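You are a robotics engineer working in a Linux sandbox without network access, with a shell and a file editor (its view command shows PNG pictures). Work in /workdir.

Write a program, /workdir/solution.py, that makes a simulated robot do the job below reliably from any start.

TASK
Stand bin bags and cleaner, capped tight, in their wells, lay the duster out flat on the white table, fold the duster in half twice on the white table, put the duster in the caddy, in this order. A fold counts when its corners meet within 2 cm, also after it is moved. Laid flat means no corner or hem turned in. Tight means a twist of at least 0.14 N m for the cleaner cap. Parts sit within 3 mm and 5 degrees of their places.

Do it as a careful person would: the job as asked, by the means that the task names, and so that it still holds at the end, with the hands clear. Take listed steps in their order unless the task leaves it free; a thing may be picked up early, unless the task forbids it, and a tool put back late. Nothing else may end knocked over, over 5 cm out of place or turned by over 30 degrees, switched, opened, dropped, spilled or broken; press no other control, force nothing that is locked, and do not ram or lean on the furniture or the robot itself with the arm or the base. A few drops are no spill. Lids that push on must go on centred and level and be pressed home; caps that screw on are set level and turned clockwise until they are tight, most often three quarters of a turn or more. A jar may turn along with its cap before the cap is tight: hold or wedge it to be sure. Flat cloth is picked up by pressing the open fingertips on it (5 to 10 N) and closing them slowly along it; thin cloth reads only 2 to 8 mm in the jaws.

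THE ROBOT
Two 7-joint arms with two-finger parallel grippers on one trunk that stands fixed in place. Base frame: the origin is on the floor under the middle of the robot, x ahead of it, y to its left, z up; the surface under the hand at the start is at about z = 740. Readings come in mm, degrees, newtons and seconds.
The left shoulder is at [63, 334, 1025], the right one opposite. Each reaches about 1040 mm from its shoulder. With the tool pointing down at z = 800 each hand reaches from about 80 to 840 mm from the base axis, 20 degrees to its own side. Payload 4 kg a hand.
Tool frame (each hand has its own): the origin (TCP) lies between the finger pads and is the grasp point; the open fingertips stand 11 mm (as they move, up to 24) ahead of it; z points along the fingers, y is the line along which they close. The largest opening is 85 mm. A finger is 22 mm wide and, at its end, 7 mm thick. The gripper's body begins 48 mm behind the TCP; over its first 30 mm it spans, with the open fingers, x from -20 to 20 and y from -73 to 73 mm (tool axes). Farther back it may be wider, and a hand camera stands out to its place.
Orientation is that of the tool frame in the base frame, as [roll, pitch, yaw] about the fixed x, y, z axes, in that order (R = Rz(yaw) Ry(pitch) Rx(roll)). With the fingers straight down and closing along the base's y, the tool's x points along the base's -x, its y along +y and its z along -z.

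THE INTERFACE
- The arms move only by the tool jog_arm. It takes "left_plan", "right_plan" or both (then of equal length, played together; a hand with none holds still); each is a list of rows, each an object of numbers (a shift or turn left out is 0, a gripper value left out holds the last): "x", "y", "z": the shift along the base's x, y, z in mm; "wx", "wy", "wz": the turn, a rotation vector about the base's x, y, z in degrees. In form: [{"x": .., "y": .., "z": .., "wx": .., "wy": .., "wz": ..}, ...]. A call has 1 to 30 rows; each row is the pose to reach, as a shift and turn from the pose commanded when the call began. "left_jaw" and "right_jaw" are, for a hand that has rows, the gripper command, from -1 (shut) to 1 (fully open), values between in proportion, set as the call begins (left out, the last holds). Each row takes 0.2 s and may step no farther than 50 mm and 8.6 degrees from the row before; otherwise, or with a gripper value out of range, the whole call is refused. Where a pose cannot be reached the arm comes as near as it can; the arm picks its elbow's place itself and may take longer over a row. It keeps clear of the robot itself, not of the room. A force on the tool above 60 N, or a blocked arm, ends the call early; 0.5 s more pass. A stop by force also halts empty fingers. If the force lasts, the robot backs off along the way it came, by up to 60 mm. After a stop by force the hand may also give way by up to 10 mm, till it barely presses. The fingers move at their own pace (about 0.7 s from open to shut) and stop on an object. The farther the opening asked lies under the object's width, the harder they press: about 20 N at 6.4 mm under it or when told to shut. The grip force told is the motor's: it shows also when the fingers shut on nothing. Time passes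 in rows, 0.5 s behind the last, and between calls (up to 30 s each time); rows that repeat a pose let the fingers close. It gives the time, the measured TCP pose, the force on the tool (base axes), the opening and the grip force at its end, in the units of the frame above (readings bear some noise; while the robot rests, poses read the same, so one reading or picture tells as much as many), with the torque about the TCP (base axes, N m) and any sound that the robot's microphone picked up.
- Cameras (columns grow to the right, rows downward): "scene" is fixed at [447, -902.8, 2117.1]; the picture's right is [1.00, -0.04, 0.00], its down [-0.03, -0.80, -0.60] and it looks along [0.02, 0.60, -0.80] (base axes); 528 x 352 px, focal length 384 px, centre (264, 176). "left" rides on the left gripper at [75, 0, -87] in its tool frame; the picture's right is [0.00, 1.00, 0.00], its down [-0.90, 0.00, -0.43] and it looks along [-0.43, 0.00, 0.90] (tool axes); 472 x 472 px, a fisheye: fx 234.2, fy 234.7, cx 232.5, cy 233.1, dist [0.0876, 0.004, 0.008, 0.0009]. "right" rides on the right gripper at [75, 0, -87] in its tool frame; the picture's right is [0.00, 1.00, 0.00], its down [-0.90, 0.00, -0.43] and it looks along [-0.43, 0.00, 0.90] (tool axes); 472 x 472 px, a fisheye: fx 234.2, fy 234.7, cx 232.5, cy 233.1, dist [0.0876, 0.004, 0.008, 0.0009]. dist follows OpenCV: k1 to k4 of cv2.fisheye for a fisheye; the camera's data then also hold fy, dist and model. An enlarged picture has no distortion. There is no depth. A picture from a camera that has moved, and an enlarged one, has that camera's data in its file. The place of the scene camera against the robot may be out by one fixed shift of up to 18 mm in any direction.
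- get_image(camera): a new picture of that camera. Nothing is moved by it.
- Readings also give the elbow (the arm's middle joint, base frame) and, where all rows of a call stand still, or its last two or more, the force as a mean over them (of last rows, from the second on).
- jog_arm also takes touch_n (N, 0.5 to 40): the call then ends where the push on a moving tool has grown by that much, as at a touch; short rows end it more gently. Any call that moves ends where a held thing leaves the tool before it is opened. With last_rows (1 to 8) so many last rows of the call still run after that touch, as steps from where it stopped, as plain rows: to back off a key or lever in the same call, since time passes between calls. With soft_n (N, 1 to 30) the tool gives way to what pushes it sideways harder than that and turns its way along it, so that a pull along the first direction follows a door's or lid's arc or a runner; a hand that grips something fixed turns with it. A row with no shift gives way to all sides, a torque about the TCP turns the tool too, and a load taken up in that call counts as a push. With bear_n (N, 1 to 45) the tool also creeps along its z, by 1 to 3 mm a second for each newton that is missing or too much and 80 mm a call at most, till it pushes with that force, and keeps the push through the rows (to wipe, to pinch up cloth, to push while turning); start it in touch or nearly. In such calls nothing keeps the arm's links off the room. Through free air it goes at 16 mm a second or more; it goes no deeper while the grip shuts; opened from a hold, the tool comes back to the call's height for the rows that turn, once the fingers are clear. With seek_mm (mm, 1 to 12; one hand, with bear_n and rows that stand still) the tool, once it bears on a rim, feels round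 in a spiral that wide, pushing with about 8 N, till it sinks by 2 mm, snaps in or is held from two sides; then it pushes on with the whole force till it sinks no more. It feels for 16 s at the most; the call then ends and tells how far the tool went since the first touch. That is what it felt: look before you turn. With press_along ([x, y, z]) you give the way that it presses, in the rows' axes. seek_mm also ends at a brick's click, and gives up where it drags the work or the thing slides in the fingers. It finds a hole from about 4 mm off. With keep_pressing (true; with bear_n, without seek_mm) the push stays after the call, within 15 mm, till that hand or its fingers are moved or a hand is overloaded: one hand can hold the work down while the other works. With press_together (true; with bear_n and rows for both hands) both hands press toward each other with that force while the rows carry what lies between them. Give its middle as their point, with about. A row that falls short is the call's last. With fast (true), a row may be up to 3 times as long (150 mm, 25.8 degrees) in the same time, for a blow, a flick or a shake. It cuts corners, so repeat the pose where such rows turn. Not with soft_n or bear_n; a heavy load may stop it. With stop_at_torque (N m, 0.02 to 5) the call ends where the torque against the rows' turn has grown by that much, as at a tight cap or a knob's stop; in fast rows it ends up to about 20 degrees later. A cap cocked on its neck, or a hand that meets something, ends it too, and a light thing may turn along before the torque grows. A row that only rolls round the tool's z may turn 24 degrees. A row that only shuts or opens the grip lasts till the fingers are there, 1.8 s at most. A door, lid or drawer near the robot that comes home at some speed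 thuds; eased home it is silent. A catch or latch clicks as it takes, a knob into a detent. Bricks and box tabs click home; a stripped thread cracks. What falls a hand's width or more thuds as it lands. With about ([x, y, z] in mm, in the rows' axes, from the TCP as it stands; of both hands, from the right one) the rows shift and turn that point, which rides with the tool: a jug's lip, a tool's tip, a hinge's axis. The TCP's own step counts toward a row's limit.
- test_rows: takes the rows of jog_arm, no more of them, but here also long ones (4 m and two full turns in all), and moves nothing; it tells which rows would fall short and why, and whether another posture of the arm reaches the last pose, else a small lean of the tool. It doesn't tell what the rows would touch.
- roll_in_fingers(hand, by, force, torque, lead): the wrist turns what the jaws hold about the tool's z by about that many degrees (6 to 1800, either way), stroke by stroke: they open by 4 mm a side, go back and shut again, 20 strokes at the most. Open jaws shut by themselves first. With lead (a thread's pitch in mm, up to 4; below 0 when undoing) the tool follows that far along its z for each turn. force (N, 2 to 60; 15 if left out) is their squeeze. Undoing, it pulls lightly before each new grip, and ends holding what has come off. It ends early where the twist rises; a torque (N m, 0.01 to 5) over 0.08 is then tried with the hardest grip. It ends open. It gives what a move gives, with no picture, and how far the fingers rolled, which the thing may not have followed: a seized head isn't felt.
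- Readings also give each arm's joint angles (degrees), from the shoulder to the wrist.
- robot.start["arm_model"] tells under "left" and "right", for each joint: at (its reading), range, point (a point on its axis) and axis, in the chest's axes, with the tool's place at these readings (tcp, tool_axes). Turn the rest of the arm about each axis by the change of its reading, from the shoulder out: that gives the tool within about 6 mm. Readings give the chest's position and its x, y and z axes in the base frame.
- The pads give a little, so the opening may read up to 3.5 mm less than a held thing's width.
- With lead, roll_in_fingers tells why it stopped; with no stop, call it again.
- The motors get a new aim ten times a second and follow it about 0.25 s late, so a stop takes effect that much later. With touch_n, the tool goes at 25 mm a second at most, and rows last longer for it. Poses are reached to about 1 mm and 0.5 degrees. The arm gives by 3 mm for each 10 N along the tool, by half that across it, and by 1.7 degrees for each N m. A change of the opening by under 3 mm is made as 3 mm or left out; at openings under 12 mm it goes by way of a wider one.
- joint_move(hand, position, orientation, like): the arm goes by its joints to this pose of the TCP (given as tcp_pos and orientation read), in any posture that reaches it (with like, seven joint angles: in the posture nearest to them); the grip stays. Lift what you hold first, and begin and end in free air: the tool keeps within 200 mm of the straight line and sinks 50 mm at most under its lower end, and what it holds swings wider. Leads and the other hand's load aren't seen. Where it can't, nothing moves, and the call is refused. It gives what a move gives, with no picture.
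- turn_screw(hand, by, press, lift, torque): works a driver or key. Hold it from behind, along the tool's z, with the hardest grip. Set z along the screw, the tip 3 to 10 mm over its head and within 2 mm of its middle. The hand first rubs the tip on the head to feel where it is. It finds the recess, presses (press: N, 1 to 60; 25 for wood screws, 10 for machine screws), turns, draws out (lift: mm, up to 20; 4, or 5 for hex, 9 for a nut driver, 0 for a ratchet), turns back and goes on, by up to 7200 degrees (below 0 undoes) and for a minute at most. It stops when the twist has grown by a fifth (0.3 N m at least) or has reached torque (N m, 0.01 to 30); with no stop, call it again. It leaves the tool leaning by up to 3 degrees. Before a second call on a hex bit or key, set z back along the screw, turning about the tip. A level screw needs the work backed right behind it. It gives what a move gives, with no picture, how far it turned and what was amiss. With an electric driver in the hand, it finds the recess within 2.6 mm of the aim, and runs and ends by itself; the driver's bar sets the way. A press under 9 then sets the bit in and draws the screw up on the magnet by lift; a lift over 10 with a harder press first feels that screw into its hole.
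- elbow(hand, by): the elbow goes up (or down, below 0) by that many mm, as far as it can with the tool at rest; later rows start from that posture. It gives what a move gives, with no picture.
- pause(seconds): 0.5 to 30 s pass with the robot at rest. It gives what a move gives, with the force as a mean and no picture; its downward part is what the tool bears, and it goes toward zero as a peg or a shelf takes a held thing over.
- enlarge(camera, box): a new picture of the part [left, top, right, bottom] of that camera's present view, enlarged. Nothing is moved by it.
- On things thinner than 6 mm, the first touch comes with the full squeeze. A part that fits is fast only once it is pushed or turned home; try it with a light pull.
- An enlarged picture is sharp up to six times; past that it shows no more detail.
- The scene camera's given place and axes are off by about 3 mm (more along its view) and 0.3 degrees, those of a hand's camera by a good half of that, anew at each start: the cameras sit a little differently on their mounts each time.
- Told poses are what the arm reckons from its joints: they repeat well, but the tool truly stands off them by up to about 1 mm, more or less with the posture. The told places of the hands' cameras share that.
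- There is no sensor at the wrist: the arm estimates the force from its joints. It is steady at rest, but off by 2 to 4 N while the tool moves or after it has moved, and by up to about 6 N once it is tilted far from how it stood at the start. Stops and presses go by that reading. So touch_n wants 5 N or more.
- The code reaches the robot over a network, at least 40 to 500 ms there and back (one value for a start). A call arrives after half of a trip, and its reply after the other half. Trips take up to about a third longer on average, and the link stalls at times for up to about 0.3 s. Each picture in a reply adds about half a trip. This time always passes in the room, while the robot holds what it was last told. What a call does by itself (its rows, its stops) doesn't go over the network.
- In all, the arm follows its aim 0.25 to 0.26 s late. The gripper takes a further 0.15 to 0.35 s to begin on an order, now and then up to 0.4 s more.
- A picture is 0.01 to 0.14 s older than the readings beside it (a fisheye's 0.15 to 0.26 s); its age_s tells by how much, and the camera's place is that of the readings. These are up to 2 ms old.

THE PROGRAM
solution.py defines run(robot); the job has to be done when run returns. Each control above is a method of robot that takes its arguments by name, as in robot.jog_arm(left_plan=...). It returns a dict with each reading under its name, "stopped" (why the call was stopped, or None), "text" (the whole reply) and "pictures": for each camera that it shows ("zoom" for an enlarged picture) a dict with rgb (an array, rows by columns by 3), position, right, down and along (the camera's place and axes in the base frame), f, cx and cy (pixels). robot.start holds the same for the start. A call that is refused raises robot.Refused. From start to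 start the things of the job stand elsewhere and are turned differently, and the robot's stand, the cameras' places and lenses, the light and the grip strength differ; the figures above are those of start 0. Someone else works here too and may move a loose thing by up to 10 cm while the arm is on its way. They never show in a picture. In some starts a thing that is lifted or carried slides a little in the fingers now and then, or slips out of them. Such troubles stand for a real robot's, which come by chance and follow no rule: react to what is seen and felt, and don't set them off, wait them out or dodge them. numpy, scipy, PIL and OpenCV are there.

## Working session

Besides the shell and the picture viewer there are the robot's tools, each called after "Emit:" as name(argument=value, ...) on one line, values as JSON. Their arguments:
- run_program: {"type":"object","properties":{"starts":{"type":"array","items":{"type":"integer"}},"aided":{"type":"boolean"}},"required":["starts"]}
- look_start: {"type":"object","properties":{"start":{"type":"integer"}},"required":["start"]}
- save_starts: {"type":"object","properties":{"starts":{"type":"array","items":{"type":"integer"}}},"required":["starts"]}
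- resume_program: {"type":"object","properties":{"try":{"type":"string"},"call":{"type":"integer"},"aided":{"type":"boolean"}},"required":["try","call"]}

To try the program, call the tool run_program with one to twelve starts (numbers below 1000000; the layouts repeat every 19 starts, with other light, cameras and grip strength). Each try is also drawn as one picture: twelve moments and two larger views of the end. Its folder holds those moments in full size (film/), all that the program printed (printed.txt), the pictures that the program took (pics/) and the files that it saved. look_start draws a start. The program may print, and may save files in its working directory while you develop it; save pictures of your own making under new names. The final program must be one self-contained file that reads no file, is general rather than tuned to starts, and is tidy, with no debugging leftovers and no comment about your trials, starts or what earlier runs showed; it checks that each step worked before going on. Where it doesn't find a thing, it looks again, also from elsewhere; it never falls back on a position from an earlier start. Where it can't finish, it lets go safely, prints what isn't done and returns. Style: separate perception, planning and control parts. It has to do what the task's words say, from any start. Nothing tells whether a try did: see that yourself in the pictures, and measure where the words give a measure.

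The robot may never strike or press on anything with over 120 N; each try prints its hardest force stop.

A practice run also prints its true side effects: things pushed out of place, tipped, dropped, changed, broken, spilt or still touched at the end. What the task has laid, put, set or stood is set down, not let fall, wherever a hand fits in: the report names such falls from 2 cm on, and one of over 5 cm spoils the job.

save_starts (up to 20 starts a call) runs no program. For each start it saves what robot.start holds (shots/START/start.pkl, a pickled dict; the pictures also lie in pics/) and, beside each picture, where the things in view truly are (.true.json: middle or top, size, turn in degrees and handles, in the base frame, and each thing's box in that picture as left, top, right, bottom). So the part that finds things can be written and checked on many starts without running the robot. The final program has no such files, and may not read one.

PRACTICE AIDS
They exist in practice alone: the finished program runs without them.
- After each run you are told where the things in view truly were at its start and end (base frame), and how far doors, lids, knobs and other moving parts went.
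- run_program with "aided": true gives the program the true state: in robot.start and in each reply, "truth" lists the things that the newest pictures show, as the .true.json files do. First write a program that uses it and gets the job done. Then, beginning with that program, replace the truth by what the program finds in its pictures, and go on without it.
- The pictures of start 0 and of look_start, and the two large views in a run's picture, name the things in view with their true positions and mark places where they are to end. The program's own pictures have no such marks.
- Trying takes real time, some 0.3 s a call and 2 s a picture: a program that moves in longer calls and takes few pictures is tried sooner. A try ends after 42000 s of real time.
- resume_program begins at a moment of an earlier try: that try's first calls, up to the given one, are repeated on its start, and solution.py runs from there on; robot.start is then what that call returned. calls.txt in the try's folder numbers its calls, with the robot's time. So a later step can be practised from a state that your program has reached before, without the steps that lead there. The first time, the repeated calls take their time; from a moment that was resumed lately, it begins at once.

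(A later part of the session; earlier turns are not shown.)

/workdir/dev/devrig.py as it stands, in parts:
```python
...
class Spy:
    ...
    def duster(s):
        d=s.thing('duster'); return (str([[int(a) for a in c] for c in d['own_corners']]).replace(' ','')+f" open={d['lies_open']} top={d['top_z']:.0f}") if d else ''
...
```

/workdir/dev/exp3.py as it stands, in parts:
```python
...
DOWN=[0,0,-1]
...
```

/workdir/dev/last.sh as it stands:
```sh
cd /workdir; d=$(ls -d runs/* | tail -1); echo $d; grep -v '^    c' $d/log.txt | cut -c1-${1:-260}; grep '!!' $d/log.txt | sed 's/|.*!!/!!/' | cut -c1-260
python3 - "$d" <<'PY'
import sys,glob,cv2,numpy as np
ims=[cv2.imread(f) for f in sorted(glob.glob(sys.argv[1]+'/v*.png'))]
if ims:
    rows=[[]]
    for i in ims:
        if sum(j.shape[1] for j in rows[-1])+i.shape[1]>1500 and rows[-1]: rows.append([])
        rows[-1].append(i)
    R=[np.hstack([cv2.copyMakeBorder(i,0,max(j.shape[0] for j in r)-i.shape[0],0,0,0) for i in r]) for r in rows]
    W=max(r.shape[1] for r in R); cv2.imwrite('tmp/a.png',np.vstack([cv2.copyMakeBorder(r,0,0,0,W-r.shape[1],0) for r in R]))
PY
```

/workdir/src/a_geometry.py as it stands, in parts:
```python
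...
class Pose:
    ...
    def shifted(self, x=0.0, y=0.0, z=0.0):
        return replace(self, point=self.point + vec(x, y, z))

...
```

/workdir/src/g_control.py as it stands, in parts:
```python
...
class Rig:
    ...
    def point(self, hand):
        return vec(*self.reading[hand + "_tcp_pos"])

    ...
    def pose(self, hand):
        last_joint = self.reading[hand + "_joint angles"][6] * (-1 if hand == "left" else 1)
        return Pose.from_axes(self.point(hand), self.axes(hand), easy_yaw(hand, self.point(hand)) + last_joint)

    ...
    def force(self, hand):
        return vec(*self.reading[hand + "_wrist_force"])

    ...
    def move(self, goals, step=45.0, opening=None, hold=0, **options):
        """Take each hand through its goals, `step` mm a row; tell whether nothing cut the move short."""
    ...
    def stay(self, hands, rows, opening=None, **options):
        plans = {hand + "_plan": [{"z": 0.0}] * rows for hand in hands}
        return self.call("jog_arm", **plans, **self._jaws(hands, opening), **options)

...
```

```bash
sh /workdir/dev/last.sh; tail -1 $(ls -d /workdir/runs/* | tail -1)/calls.txt
```

```text
runs/020_start13
[2 t=135 r=14] start [array([566.8, 141.8, 777.6]), array([ 559. , -105.4,  776.8])] [[561,-128,756],[568,161,773],[623,157,751],[608,-135,746]] open=0.49 top=773
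[3 t=138 r=30] 25 [[552,-117,759],[558,160,776],[613,158,752],[605,-134,746]] open=0.48 top=781
[4 t=140 r=41] 85 [[524,-118,782],[523,165,799],[592,161,751],[590,-132,746]] open=0.5 top=799
[8 t=142 r=59] lifted [[515,-122,766],[488,171,755],[592,161,751],[590,-132,746]] open=0.5 top=768
74 142.5 s jog_arm
```

```bash
cd /workdir; cat >> dev/exp4.py <<'EOF'
def settle(rig,hands,f):
    for k in range(5):
        z={h:rig.point(h)[2] for h in hands}; rig.stay(hands,3,bear_n=f,press_along=DOWN)
        if all(rig.force(h)[2]>f-3 and z[h]-rig.point(h)[2]<2.5 for h in hands): break
def release2(rig,spy,D,o,ims=None,f=10):
    settle(rig,D,f); spy.say('pinned',[(rig.point(h).round(1).tolist(),rig.force(h)[2]) for h in D],spy.duster())
    rig.stay(D,2,opening=o,bear_n=f,press_along=DOWN); spy.say('opened',[(rig.point(h).round(1).tolist(),rig.force(h)[2]) for h in D],spy.duster())
    if ims is not None:
        for h in D: own(rig,h,'open',ims)
    rig.move({h:[rig.pose(h).shifted(z=12),rig.pose(h).shifted(*(d*10),25),rig.pose(h).shifted(*(d*30),70)] for h,d in D.items()},step=[8,8,20]); spy.say('lifted',spy.duster())
EOF
cat > tmp/trials.py <<'EOF'
release2(rig,spy,{h:vec(1,0) for h in HANDS},58,ims)
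EOF
```

```text
(no output)
```

Emit:
resume_program(try="019_start13", call=66, aided=true)

```text
start 13: the program ran to its end; ended at 147 s after 9 calls; force stops 0; side effects: cloth green is still touched; picture: runs/021_start13/film.png
truly, at the start (base frame, mm): cleaner bottle middle [380.0, -536.0, 810.0], turned -110.0 degrees; bin bag roll middle [403.0, -364.0, 800.0], turned -36.0 degrees; cleaner cap middle [392.0, -240.0, 750.0], turned 41.0 degrees; duster middle [546.0, 266.0, 760.0], its own corners [[432.0, 217.0, 758.0], [543.0, 176.0, 748.0], [565.0, 231.0, 774.0], [572.0, 414.0, 743.0]], 32% lying open; white table top [590.0, -60.0, 740.0], turned -90.0 degrees; caddy top [570.0, -330.0, 744.0], turned -90.0 degrees; rag middle [521.0, -829.0, 752.0], its own corners [[475.0, -764.0, 743.0], [470.0, -775.0, 749.0], [448.0, -780.0, 743.0], [463.0, -769.0, 758.0]], 31% lying open; order thirteen bag middle [710.0, -800.0, 868.0], turned -87.0 degrees
truly, at the end (base frame, mm): cleaner bottle middle [380.0, -536.0, 810.0], turned -110.0 degrees; bin bag roll middle [403.0, -364.0, 800.0], turned -36.0 degrees; cleaner cap middle [392.0, -240.0, 750.0], turned 41.0 degrees; duster middle [536.0, 24.0, 749.0], its own corners [[591.0, -103.0, 787.0], [564.0, 162.0, 779.0], [610.0, 158.0, 752.0], [587.0, -134.0, 746.0]], 48% lying open; white table top [590.0, -60.0, 740.0], turned -90.0 degrees; caddy top [570.0, -330.0, 744.0], turned -90.0 degrees; caddy middle [570.0, -370.0, 762.0], turned -90.0 degrees
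```

```bash
sh /workdir/dev/last.sh; tail -1 $(ls -d /workdir/runs/* | tail -1)/calls.txt
```

```text
runs/021_start13
[4 t=138 r=45] pinned [([567.3, 141.5, 774.1], np.float64(9.9)), ([559.6, -104.8, 771.7], np.float64(9.0))] [[562,-128,750],[568,161,770],[623,157,751],[608,-135,746]] open=0.49 top=770
[5 t=144 r=99] opened [([567.9, 143.0, 757.5], np.float64(10.6)), ([559.8, -106.7, 767.0], np.float64(2.5))] [[580,-110,797],[560,158,779],[612,159,742],[591,-135,747]] open=0.47 top=797
[9 t=147 r=126] lifted [[591,-103,787],[566,162,779],[612,158,751],[586,-134,746]] open=0.48 top=787
    c9 t=146.6 jog_arm  !! stopped in row 5 (left hand): the held thing left the tool; the commanded pose is now the measured one # [[591,-103,787],[566,162,779],[612,158,751],[586,-134,746]] open=0.48 top=787
75 146.6 s jog_arm
```

```bash
cd /workdir; ls; ls src dev runs; wc -l src/*.py dev/*.py; cat src/a_geometry.py src/e_planning.py src/g_control.py
```

```text
dev
mont.py
pics
runs
shots
solution.py
src
start0
tmp
dev:
__pycache__
devrig.py
exp1.py
exp2.py
exp3.py
exp4.py
last.sh
lib.py
pinches.py
viz.py

runs:
002_start0
003_start7
004_start1
004_start4
004_start6
004_start7
005_start10
005_start13
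005_start15
005_start16
005_start17
005_start2
005_start5
005_start7
006_start7
007_start7
008_start7
009_start7
010_start7
011_start7
012_start7
013_start7
014_start7
015_start7
016_start7
017_start7
018_start7
019_start13
020_start13
021_start13

src:
a_geometry.py
c_cloth_vision.py
e_planning.py
g_control.py
  135 src/a_geometry.py
  146 src/c_cloth_vision.py
   86 src/e_planning.py
  119 src/g_control.py
   36 dev/devrig.py
   84 dev/exp1.py
  107 dev/exp2.py
  110 dev/exp3.py
   61 dev/exp4.py
  149 dev/lib.py
   24 dev/pinches.py
   25 dev/viz.py
 1082 total
"""Pack the cleaning caddy: bin bags, capped cleaner, and the duster laid out and folded twice.

Parts: geometry, perception (pictures to places), planning (places to poses),
control (poses to robot calls) and the job itself.  Lengths are mm, angles degrees.
"""
import math
from dataclasses import dataclass, field, replace

import cv2
import numpy as np
from scipy import ndimage, optimize
from scipy.spatial.transform import Rotation

# ======================================================================
# Geometry
# ======================================================================

HANDS = ("left", "right")
TABLE_Z = 740.0
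TABLE_SIZE = np.array([560.0, 1180.0])
FINGERS_DOWN = np.diag([-1.0, 1.0, -1.0])


def vec(*values):
    return np.array(values, float)


def at_height(point, z):
    return vec(point[0], point[1], z)


def norm(v):
    return float(np.linalg.norm(v))


def unit(v):
    return np.asarray(v, float) / max(norm(v), 1e-9)


def heading(v):
    return math.degrees(math.atan2(v[1], v[0]))


def direction(angle):
    return vec(math.cos(math.radians(angle)), math.sin(math.radians(angle)))


def wrap(angle, period=360.0):
    return (angle + period / 2) % period - period / 2


def cross2(a, b):
    return a[0] * b[1] - a[1] * b[0]


def turn_matrix(rotvec):
    return Rotation.from_rotvec(rotvec, degrees=True).as_matrix()


def turn_between(start, end):
    return Rotation.from_matrix(end @ start.T).as_rotvec(degrees=True)


@dataclass
class Pose:
    """A tool pose: fingers down, turned by `yaw`, their tips then swung out by `lean` (x, y)."""
    point: np.ndarray
    yaw: float
    lean: np.ndarray = field(default_factory=lambda: np.zeros(2))

    @property
    def axes(self):
        swing = turn_matrix([self.lean[1], -self.lean[0], 0.0])
        return swing @ turn_matrix([0.0, 0.0, self.yaw]) @ FINGERS_DOWN

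    def shifted(self, x=0.0, y=0.0, z=0.0):
        return replace(self, point=self.point + vec(x, y, z))

    def at(self, z):
        return replace(self, point=at_height(self.point, z))

    def toward(self, other, share):
        return Pose(self.point + (other.point - self.point) * share,
                    self.yaw + (other.yaw - self.yaw) * share,
                    self.lean + (other.lean - self.lean) * share)

    @staticmethod
    def from_axes(point, axes, yaw_near):
        along = axes[:, 2]
        lean = unit(along[:2]) * math.degrees(math.acos(np.clip(-along[2], -1, 1)))
        level = turn_matrix([-lean[1], lean[0], 0.0]) @ axes
        return Pose(point, yaw_near + wrap(heading(level[:, 1]) - 90 - yaw_near), lean)


class Camera:
    """Projection of one picture, pinhole or fisheye."""

    def __init__(self, data):
        self.rgb = data.get("rgb")
        self.position = np.asarray(data["position"], float)
        self.axes = np.array([data["right"], data["down"], data["along"]], float)
        self.focal = vec(data["f"], data.get("fy", data["f"]))
        self.centre = vec(data["cx"], data["cy"])
        self.dist = np.asarray(data["dist"], float) if data.get("model") == "fisheye" else None

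    def _fisheye_radius(self, angle):
        return angle * (1 + sum(k * angle ** (2 * i + 2) for i, k in enumerate(self.dist)))

    def project(self, points):
        local = (np.asarray(points, float) - self.position) @ self.axes.T
        if self.dist is None:
            scale = 1 / np.maximum(local[..., 2], 1e-6)
        else:
            radius = np.hypot(local[..., 0], local[..., 1]) + 1e-9
            scale = self._fisheye_radius(np.arctan2(radius, local[..., 2])) / radius
        return self.centre + self.focal * local[..., :2] * scale[..., None] + PIXEL_SHIFT

    def rays(self, pixels):
        flat = (np.asarray(pixels, float) - PIXEL_SHIFT - self.centre) / self.focal
        depth = np.ones(flat.shape[:-1])
        if self.dist is not None:
            radius = np.linalg.norm(flat, axis=-1) + 1e-9
            angles = np.linspace(0, 1.5, 600)
            angle = np.interp(radius, self._fisheye_radius(angles), angles)
            flat, depth = flat * (np.sin(angle) / radius)[..., None], np.cos(angle)
        rays = np.concatenate([flat, depth[..., None]], -1) @ self.axes
        return rays / np.linalg.norm(rays, axis=-1, keepdims=True)

    def slide(self, point, z):
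        """The place at height z that lies on the same line of sight as `point`."""
        ray = np.asarray(point, float) - self.position
        return self.position + ray * ((z - self.position[2]) / ray[..., 2:3])


PIXEL_SHIFT = -0.5


# ======================================================================
# Planning
# ======================================================================

SHOULDERS = {"left": vec(60, 330, 1025), "right": vec(60, -330, 1025)}
UPPER_ARM, FOREARM, WRIST_TO_TCP = 421.0, 314.0, 310.0
CAMERA_ON_TOOL = vec(75, 0, -87)
TIPS_AHEAD = 24.0


def other(hand):
    return HANDS[hand == "left"]


def outward(hand, point):
    return unit(np.asarray(point)[:2] - SHOULDERS[hand][:2])


def easy_yaw(hand, point):
    """The yaw at which the last wrist joint is in the middle of its range."""
    return 180 + heading(outward(hand, point))


def yaw_closing_along(hand, point, line, then_turn=0.0):
    """The yaw that shuts the fingers along `line` and leaves the wrist room for a later turn."""
    middle = easy_yaw(hand, point) - then_turn / 2
    return middle + wrap(heading(line) - 90 - middle, 180)


def comfortable(hand, pose):
    """Whether the arm, elbow up, reaches the pose with its elbow and wrist clear of their ends."""
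    along = pose.axes[:, 2]
    reach = pose.point - WRIST_TO_TCP * along - SHOULDERS[hand]
    span = norm(reach)
    if not 262 < span < 724:
        return False
    pitch = (math.atan2(reach[2], norm(reach[:2]))
             - math.acos((FOREARM ** 2 + span ** 2 - UPPER_ARM ** 2) / (2 * FOREARM * span)))
    forearm = np.append(unit(reach[:2]) * math.cos(pitch), math.sin(pitch))
    return forearm @ along > math.cos(math.radians(108))


def within_reach(hand, pose):
    """The pose, leaning as little as it must for the arm to reach it."""
    out = outward(hand, pose.point)
    near = norm(pose.point[:2] - SHOULDERS[hand][:2]) < 300 and pose.point[2] < 900
    for extra in range(80):
        leaning = replace(pose, lean=pose.lean + out * (-extra if near else extra))
        if comfortable(hand, leaning):
            return leaning
    return pose


def reaches_upright(hand, point):
    return norm(within_reach(hand, Pose(np.asarray(point, float), 180.0)).lean) < 5


def viewing_pose(hand, target, distance, yaw=180.0):
    """A pose whose camera sees `target` from `distance` above, well clear of the fingers."""
    pose = Pose(np.asarray(target, float), yaw)
    for _ in range(4):
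        point = target - pose.axes @ (CAMERA_ON_TOOL + vec(0, 0, distance))
        pose = within_reach(hand, Pose(point, yaw, pose.lean * 0.5))
    return pose


def plan_rows(starts, goals, steps):
    """Poses, one list a hand and all equally long, that run through the goals in even steps."""
    rows = {hand: [pose] for hand, pose in starts.items()}
    for index, step in enumerate(steps):
        legs = {hand: (rows[hand][-1], within_reach(hand, way[min(index, len(way) - 1)]))
                for hand, way in goals.items()}
        count = max(math.ceil(max(norm(b.point - a.point) / step, norm(turn_between(a.axes, b.axes)) / 8,
                                  abs(b.yaw - a.yaw) / 8, 0.1)) for a, b in legs.values())
        while True:
            fresh = {hand: [within_reach(hand, a.toward(b, (i + 1) / count)) for i in range(count)]
                     for hand, (a, b) in legs.items()}
            if count > 200 or all(norm(turn_between(a.axes, b.axes)) < 8.4 for hand, poses in fresh.items()
                                  for a, b in zip(poses, poses[1:])):
                break
            count += 1 + count // 4
        for hand, poses in fresh.items():
            rows[hand] += poses
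    return rows


# ======================================================================
# Control
# ======================================================================

FULLY_OPEN = 85.0
MOST_ROWS = 30


class Trouble(Exception):
    """A step did not work; the message says what was seen or felt."""


class Rig:
    """The robot's two hands and their cameras, moved and aimed in the base frame."""

    def __init__(self, robot):
        self.robot = robot
        self.reading = dict(robot.start)
        self.lenses = {}

    def call(self, name, **arguments):
        reply = getattr(self.robot, name)(**arguments)
        self.reading.update(reply)
        return reply

    # Readings

    def point(self, hand):
        return vec(*self.reading[hand + "_tcp_pos"])

    def axes(self, hand):
        return Rotation.from_euler("xyz", self.reading[hand + "_orientation"], degrees=True).as_matrix()

    def pose(self, hand):
        last_joint = self.reading[hand + "_joint angles"][6] * (-1 if hand == "left" else 1)
        return Pose.from_axes(self.point(hand), self.axes(hand), easy_yaw(hand, self.point(hand)) + last_joint)

    def opening(self, hand):
        return self.reading[hand + "_opening"]

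    def force(self, hand):
        return vec(*self.reading[hand + "_wrist_force"])

    # Moves

    @staticmethod
    def _jaws(hands, opening):
        if opening is None:
            return {}
        return {hand + "_jaw": float(np.clip(2 * opening / FULLY_OPEN - 1, -1, 1)) for hand in hands}

    @staticmethod
    def _row(base, pose):
        values = (*(pose.point - base.point), *turn_between(base.axes, pose.axes))
        return {key: round(float(value), 3) for key, value in zip(("x", "y", "z", "wx", "wy", "wz"), values)}

    def move(self, goals, step=45.0, opening=None, hold=0, **options):
        """Take each hand through its goals, `step` mm a row; tell whether nothing cut the move short."""
        goals = {hand: way if isinstance(way, list) else [way] for hand, way in goals.items()}
        legs = max(len(way) for way in goals.values())
        rows = plan_rows({hand: self.pose(hand) for hand in goals}, goals, np.broadcast_to(step, legs))
        rows = {hand: self._eased(poses) + poses[-1:] * hold for hand, poses in rows.items()}
        total = max(len(poses) for poses in rows.values())
        rows = {hand: poses[:1] * (total - len(poses)) + poses for hand, poses in rows.items()}
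        for first in range(0, total - 1, MOST_ROWS):
            plans = {hand + "_plan": [self._row(poses[first], pose)
                                      for pose in poses[first + 1:first + 1 + MOST_ROWS]]
                     for hand, poses in rows.items()}
            reply = self.call("jog_arm", **plans, **self._jaws(goals, opening), **options)
            if reply["stopped"] or "out of reach" in reply["text"]:
                return False
        return True

    @staticmethod
    def _eased(poses):
        """The poses with more of them in front where the first one has far to lean."""
        extra = int(norm(turn_between(poses[0].axes, poses[1].axes)) / 8.4)
        return [poses[0].toward(poses[1], i / (extra + 1)) for i in range(extra + 1)] + poses[1:]

    def stay(self, hands, rows, opening=None, **options):
        plans = {hand + "_plan": [{"z": 0.0}] * rows for hand in hands}
        return self.call("jog_arm", **plans, **self._jaws(hands, opening), **options)

    def unwind(self, hand, pose):
        """Go by the joints to the pose, with the elbow up and the wrist untwisted."""
        side = -1 if hand == "left" else 1
        like = [side * heading(outward(hand, pose.point)), 20, 0, 85, 0, 75,
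                side * (pose.yaw - easy_yaw(hand, pose.point))]
        orientation = Rotation.from_matrix(pose.axes).as_euler("xyz", degrees=True)
        self.call("joint_move", hand=hand, position=pose.point.tolist(), orientation=orientation.tolist(),
                  like=[float(angle) for angle in like])

    # Pictures

    def picture(self, hand):
        data = self.call("get_image", camera=hand)["pictures"][hand]
        to_tool = self.axes(hand).T
        self.lenses[hand] = (data, to_tool @ (data["position"] - self.point(hand)),
                             {key: to_tool @ data[key] for key in ("right", "down", "along")})
        return Camera(data)

    def close_up(self, hand, centre, half):
        """An enlarged picture of the level square round `centre`; None if that is out of view."""
        if hand not in self.lenses:
            self.picture(hand)
        data, mount, axes = self.lenses[hand]
        tool = self.axes(hand)
        lens = Camera({**data, "position": self.point(hand) + tool @ mount,
                       **{key: tool @ axis for key, axis in axes.items()}})
        square = vec((1, 1, 0), (1, -1, 0), (-1, 1, 0), (-1, -1, 0), (1, 0, 0), (-1, 0, 0), (0, 1, 0), (0, -1, 0))
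        pixels = lens.project(centre + square * np.append(np.broadcast_to(half, 2), 0))
        size = vec(*lens.rgb.shape[1::-1])
        low, high = np.clip(pixels.min(0), 20, size - 20), np.clip(pixels.max(0), 20, size - 20)
        if (high - low).min() < 12:
            return None
        box = [int(low[0]), int(low[1]), math.ceil(high[0]), math.ceil(high[1])]
        return Camera(self.call("enlarge", camera=hand, box=box)["pictures"]["zoom"])
```

```bash
cd /workdir; cat src/c_cloth_vision.py; cat dev/devrig.py; cat solution.py; cat dev/last.sh; cat mont.py; cat dev/viz.py
```

```text
# ----------------------------------------------------------------------
# The duster
# ----------------------------------------------------------------------

class TopView:
    """Pictures from one viewpoint, redrawn as seen from straight above on the level z.

    Rows run along x and columns along y; later pictures cover earlier ones.
    """

    def __init__(self, cameras, centre, half, z, step):
        self.camera, self.z, self.step = cameras[0], z, step
        half = np.broadcast_to(np.asarray(half, float), 2)
        self.origin = np.asarray(centre, float)[:2] - half
        rows, columns = np.mgrid[:int(2 * half[0] / step), :int(2 * half[1] / step)]
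        self.places = np.dstack([self.origin[0] + rows * step, self.origin[1] + columns * step,
                                 np.full(rows.shape, z)])
        self.rgb = np.ones(rows.shape + (3,), np.float32)
        self.seen = np.zeros(rows.shape, bool)
        for camera in cameras:
            pixels = camera.project(self.places).astype(np.float32)
            last = vec(*camera.rgb.shape[1::-1]) - 1
            margin = np.minimum(pixels, last - pixels).min(-1)
            share = np.where(self.seen, np.clip((margin - 2) / 12, 0, 1), margin > 0)[..., None]
            drawn = cv2.remap(camera.rgb.astype(np.float32), pixels[..., 0], pixels[..., 1], cv2.INTER_CUBIC,
                              borderMode=cv2.BORDER_REPLICATE)
            self.rgb += (share * (drawn.clip(1, 255) - self.rgb)).astype(np.float32)
            self.seen |= margin > 0

    def place(self, cell):
        return self.origin + np.asarray(cell, float) * self.step

    def cell(self, place):
        return (np.asarray(place, float)[..., :2] - self.origin) / self.step

    def sample(self, image, places):
        cells = np.moveaxis(self.cell(places), -1, 0)
        return ndimage.map_coordinates(np.asarray(image, np.float32), cells, order=1, mode="nearest")

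    def disc(self, diameter):
        size = int(diameter / self.step) | 1
        return cv2.getStructuringElement(cv2.MORPH_ELLIPSE, (size, size))

    def morph(self, image, operation, diameter):
        if image.dtype == bool:
            return cv2.morphologyEx(image.astype(np.uint8), operation, self.disc(diameter)) > 0
        return cv2.morphologyEx(image, operation, self.disc(diameter))

    def blur(self, image, sigma):
        return cv2.GaussianBlur(np.asarray(image, np.float32), (0, 0), sigma / self.step)


def white_balanced(rgb):
    """The colours with the cast taken out that the brightest grey parts show."""
    pixels = rgb.reshape(-1, 3)[::7]
    grey = pixels[pixels.min(1) > 0.7 * pixels.max(1)]
    if len(grey) < 50:
        return rgb
    bright = grey[grey.sum(1) >= np.percentile(grey.sum(1), 60)]
    white = np.median(bright, axis=0)
    return rgb * (white.mean() / white).astype(np.float32)


@dataclass
class Corner:
    """A corner of the duster: its tip, the headings of its two hems and how clearly it shows."""
    tip: np.ndarray
    hems: tuple
    score: float

    @property
    def inward(self):
        return unit(direction(self.hems[0]) + direction(self.hems[1]))

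    @property
    def angle(self):
        return abs(wrap(self.hems[1] - self.hems[0]))


class ClothView(TopView):
    """The duster's green, its dark hem and its outline in a top view."""

    def __init__(self, cameras, centre, half, z=TABLE_Z + 5, step=1.0):
        super().__init__(cameras, centre, half, z, step)
        red, green, blue = np.moveaxis(self.blur(white_balanced(self.rgb), 0.7), -1, 0)
        tint = (green - np.maximum(red, blue)) / (green + 8)
        self.green = (tint > 0.13) & (red > blue - 0.12 * green) & self.seen
        self.green = self.morph(self.green, cv2.MORPH_OPEN, 3)
        around = self.morph(green, cv2.MORPH_CLOSE, 9)
        darkness = (around - green) / (around + 4)
        greyness = np.clip((0.42 - tint) / 0.2, 0, 1)
        near_green = self.morph(self.green, cv2.MORPH_DILATE, 13)
        self.hem = np.clip((darkness - 0.12) / 0.25, 0, 1) * greyness * near_green * self.seen
        self.mask = self._largest(self.morph(self.green | (self.hem > 0.5), cv2.MORPH_CLOSE, 5))

    @staticmethod
    def _largest(mask):
        labels, count = ndimage.label(mask)
        if not count:
            return mask
        return ndimage.binary_fill_holes(labels == 1 + np.argmax(np.bincount(labels.ravel())[1:]))

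    @property
    def area(self):
        return self.mask.sum() * self.step ** 2

    def outline(self):
        contours, _ = cv2.findContours(self.mask.astype(np.uint8), cv2.RETR_EXTERNAL, cv2.CHAIN_APPROX_NONE)
        return self.place(max(contours, key=len)[:, 0, ::-1])

    def corners(self, least=0.35):
        """The places where two hems end in a right angle round green cloth, the clearest first."""
        seeds = self.place(np.argwhere((self.hem > 0.4) & self.morph(self.mask, cv2.MORPH_DILATE, 7)))
        if not len(seeds):
            return []
        headings = np.arange(0, 360, 6)
        spokes = np.array([direction(a) for a in headings])

        def along(image, radii):
            return self.sample(image, seeds[:, None, None] + spokes[None, :, None] * radii[:, None])

        hem = self.blur(self.morph(self.hem, cv2.MORPH_DILATE, 2), 0.6)
        stretches = along(hem, np.linspace(3, 19, 9)).reshape(len(seeds), -1, 3, 3).mean(-1)
        arm = 0.5 * (stretches.min(-1) + stretches.mean(-1))
        onward = np.roll(along(hem, np.linspace(6, 14, 4)).mean(-1), len(headings) // 2, axis=1)
        fill = along(self.green & (self.hem < 0.3), np.linspace(8, 16, 3)).mean(-1)
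        best = np.full(len(seeds), -1.0)
        best_hems = np.zeros((len(seeds), 2))
        for gap in range(10, 21):
            inside = np.mean([np.roll(fill, -k, axis=1) for k in range(4, gap - 3)], axis=0)
            score = (np.minimum(arm, np.roll(arm, -gap, axis=1)) * inside
                     - 0.5 * np.maximum(onward, np.roll(onward, -gap, axis=1))
                     - 0.25 * ((gap - 15) / 5) ** 2)
            first = score.argmax(1)
            better = score.max(1) > best
            best[better] = score.max(1)[better]
            best_hems[better] = np.stack([headings[first], headings[first] + 6 * gap], 1)[better]
        found = []
        for i in np.argsort(-best):
            if best[i] < least:
                break
            if all(norm(seeds[i] - other.tip[:2]) > 10 for other in found):
                found.append(Corner(at_height(seeds[i], self.z), tuple(best_hems[i]), float(best[i])))
        return found
"""development only: logging wrapper"""
import os,re,time,pickle,sys,traceback,json
sys.path.insert(0,'/workdir/dev')
from viz import *
class Spy:
    def __init__(s,robot):
        s._r=robot; s.start=robot.start; s.Refused=robot.Refused; s.n=0; s.t0=time.time(); s.truth=robot.start.get('truth',[]); s.f=open('log.txt','w'); s.t=robot.start.get('t',0)
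        s.no=int(re.search(r'start(\d+)',os.getcwd()).group(1)); s.pics=[]
    def say(s,*a):
        print(f'[{s.n} t={s.t:.0f} r={time.time()-s.t0:.0f}]',*a,file=s.f,flush=True)
    def thing(s,name,key=None):
        L=[t for t in s.truth if t['name']==name and (key is None or key in t)]; return L[-1] if L else None
    def duster(s):
        d=s.thing('duster'); return (str([[int(a) for a in c] for c in d['own_corners']]).replace(' ','')+f" open={d['lies_open']} top={d['top_z']:.0f}") if d else ''
    def __getattr__(s,name):
        def call(**k):
            s.n+=1
            try: r=getattr(s._r,name)(**k)
            except s.Refused as e:
                s.say('REFUSED',name,e); raise
            if r.get('truth'):
                new=r['truth']; names={t['name'] for t in new}; s.truth=[t for t in s.truth if t['name'] not in names]+new
            if 't' in r:
                s.t=r['t']; hs=[h for h in ('left','right') if h+'_plan' in k or k.get('hand')==h] or ['left','right']
                o=f"{name} "+' '.join(f'{a}={round(v,2) if isinstance(v,float) else v}' for a,v in k.items() if not a.endswith('_plan') and a not in('position','orientation','like'))
                for h in hs: o+=f" |{h[0]} n={len(k.get(h+'_plan',[]))} p={r[h+'_tcp_pos']} f={r[h+'_wrist_force']} tz={r[h+'_ft_torque'][2]} o={r[h+'_opening']} g={r[h+'_grip_force']} j={[round(a) for a in r[h+'_joint angles']]}".replace(', ',',')
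                extra=[l for l in r['text'].split('\n') if not l.startswith(('left_','right_','t:','chest','left joints','right joints'))]
                if extra: o+=' !! '+' | '.join(extra)
                print(f'    c{s.n} t={s.t:.1f}',o,'#',s.duster(),file=s.f,flush=True)
            for c,p in r.get('pictures',{}).items():
                s.pics.append((s.n,k.get('camera'),[float(a) for a in p['position']],float(p['f']),float(p['cx']),s.truth))
            return r
        return call
    def keep(s,name,obj):
        pickle.dump(dict(obj=obj,truth=s.truth,call=s.n),open(f'k{s.n:03d}_{name}.pkl','wb'))
    def show(s,name,im): cv2.imwrite(f'v{s.n:03d}_{name}.png',im)
import sys; sys.path.insert(0,'/workdir/dev')
from exp4 import run
cd /workdir; d=$(ls -d runs/* | tail -1); echo $d; grep -v '^    c' $d/log.txt | cut -c1-${1:-260}; grep '!!' $d/log.txt | sed 's/|.*!!/!!/' | cut -c1-260
python3 - "$d" <<'PY'
import sys,glob,cv2,numpy as np
ims=[cv2.imread(f) for f in sorted(glob.glob(sys.argv[1]+'/v*.png'))]
if ims:
    rows=[[]]
    for i in ims:
        if sum(j.shape[1] for j in rows[-1])+i.shape[1]>1500 and rows[-1]: rows.append([])
        rows[-1].append(i)
    R=[np.hstack([cv2.copyMakeBorder(i,0,max(j.shape[0] for j in r)-i.shape[0],0,0,0) for i in r]) for r in rows]
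    W=max(r.shape[1] for r in R); cv2.imwrite('tmp/a.png',np.vstack([cv2.copyMakeBorder(r,0,0,0,W-r.shape[1],0) for r in R]))
PY
import sys, cv2, numpy as np, glob, os
def mont(files, out, cols=3, size=None):
    ims=[]
    for f in files:
        im=cv2.imread(f)
        if im is None: continue
        if size:
            s=size/max(im.shape[:2]); im=cv2.resize(im,None,fx=s,fy=s,interpolation=cv2.INTER_AREA if s<1 else cv2.INTER_CUBIC)
        cv2.putText(im,os.path.basename(f)[:-4],(4,14),0,0.45,(0,255,255),1); ims.append(im)
    H=max(i.shape[0] for i in ims); W=max(i.shape[1] for i in ims)
    ims=[cv2.copyMakeBorder(i,0,H-i.shape[0],0,W-i.shape[1],cv2.BORDER_CONSTANT) for i in ims]
    cols=min(cols,len(ims))
    while len(ims)%cols: ims.append(np.zeros_like(ims[0]))
    cv2.imwrite(out,np.vstack([np.hstack(ims[j:j+cols]) for j in range(0,len(ims),cols)]))
if __name__=='__main__':
    mont(sys.argv[4:], sys.argv[1], int(sys.argv[2]), int(sys.argv[3]) or None)
import json, glob, os, sys, cv2, numpy as np
def load_src(parts=None):
    import types
    m=types.ModuleType('sol'); sys.modules['sol']=m
    for f in sorted(glob.glob('/workdir/src/*.py')):
        exec(compile(open(f).read(),f,'exec'),m.__dict__)
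    return m
def load_pic(S,f):
    d=json.load(open(f[:-4]+'.json')); d['rgb']=cv2.imread(f)[...,::-1].copy(); return S.Camera(d)
def draw(v,corners=(),truth=(),gain=1.4,scale=1):
    im=np.clip(v.rgb[...,::-1]*gain,0,255).astype(np.uint8).copy()
    if scale!=1: im=cv2.resize(im,None,fx=scale,fy=scale,interpolation=cv2.INTER_CUBIC)
    px=lambda p: tuple(int(round(a)) for a in (v.cell(np.array(p)[:2])[::-1]+0.5)*scale-0.5)
    for i,t in enumerate(truth):
        t=v.camera.slide(np.array(t,float),v.z); cv2.circle(im,px(t),7,(255,255,0),1); cv2.putText(im,str(i),px(t+[-6,6,0]),0,0.4,(255,255,0),1)
    for c in corners:
        for h in c.hems: cv2.line(im,px(c.tip),px(c.tip[:2]+18*np.array([np.cos(np.radians(h)),np.sin(np.radians(h))])),(0,0,255),1)
        cv2.putText(im,f'{c.score:.2f}',px(c.tip[:2]+[14,4]),0,0.4,(0,255,255),1)
    return im
def grid(ims,cols):
    H=max(i.shape[0] for i in ims); W=max(i.shape[1] for i in ims)
    ims=[cv2.copyMakeBorder(i if i.ndim==3 else cv2.cvtColor(i,cv2.COLOR_GRAY2BGR),0,H-i.shape[0],0,W-i.shape[1],cv2.BORDER_CONSTANT) for i in ims]
    cols=min(cols,len(ims))
    while len(ims)%cols: ims.append(np.zeros_like(ims[0]))
    return np.vstack([np.hstack(ims[j:j+cols]) for j in range(0,len(ims),cols)])
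```

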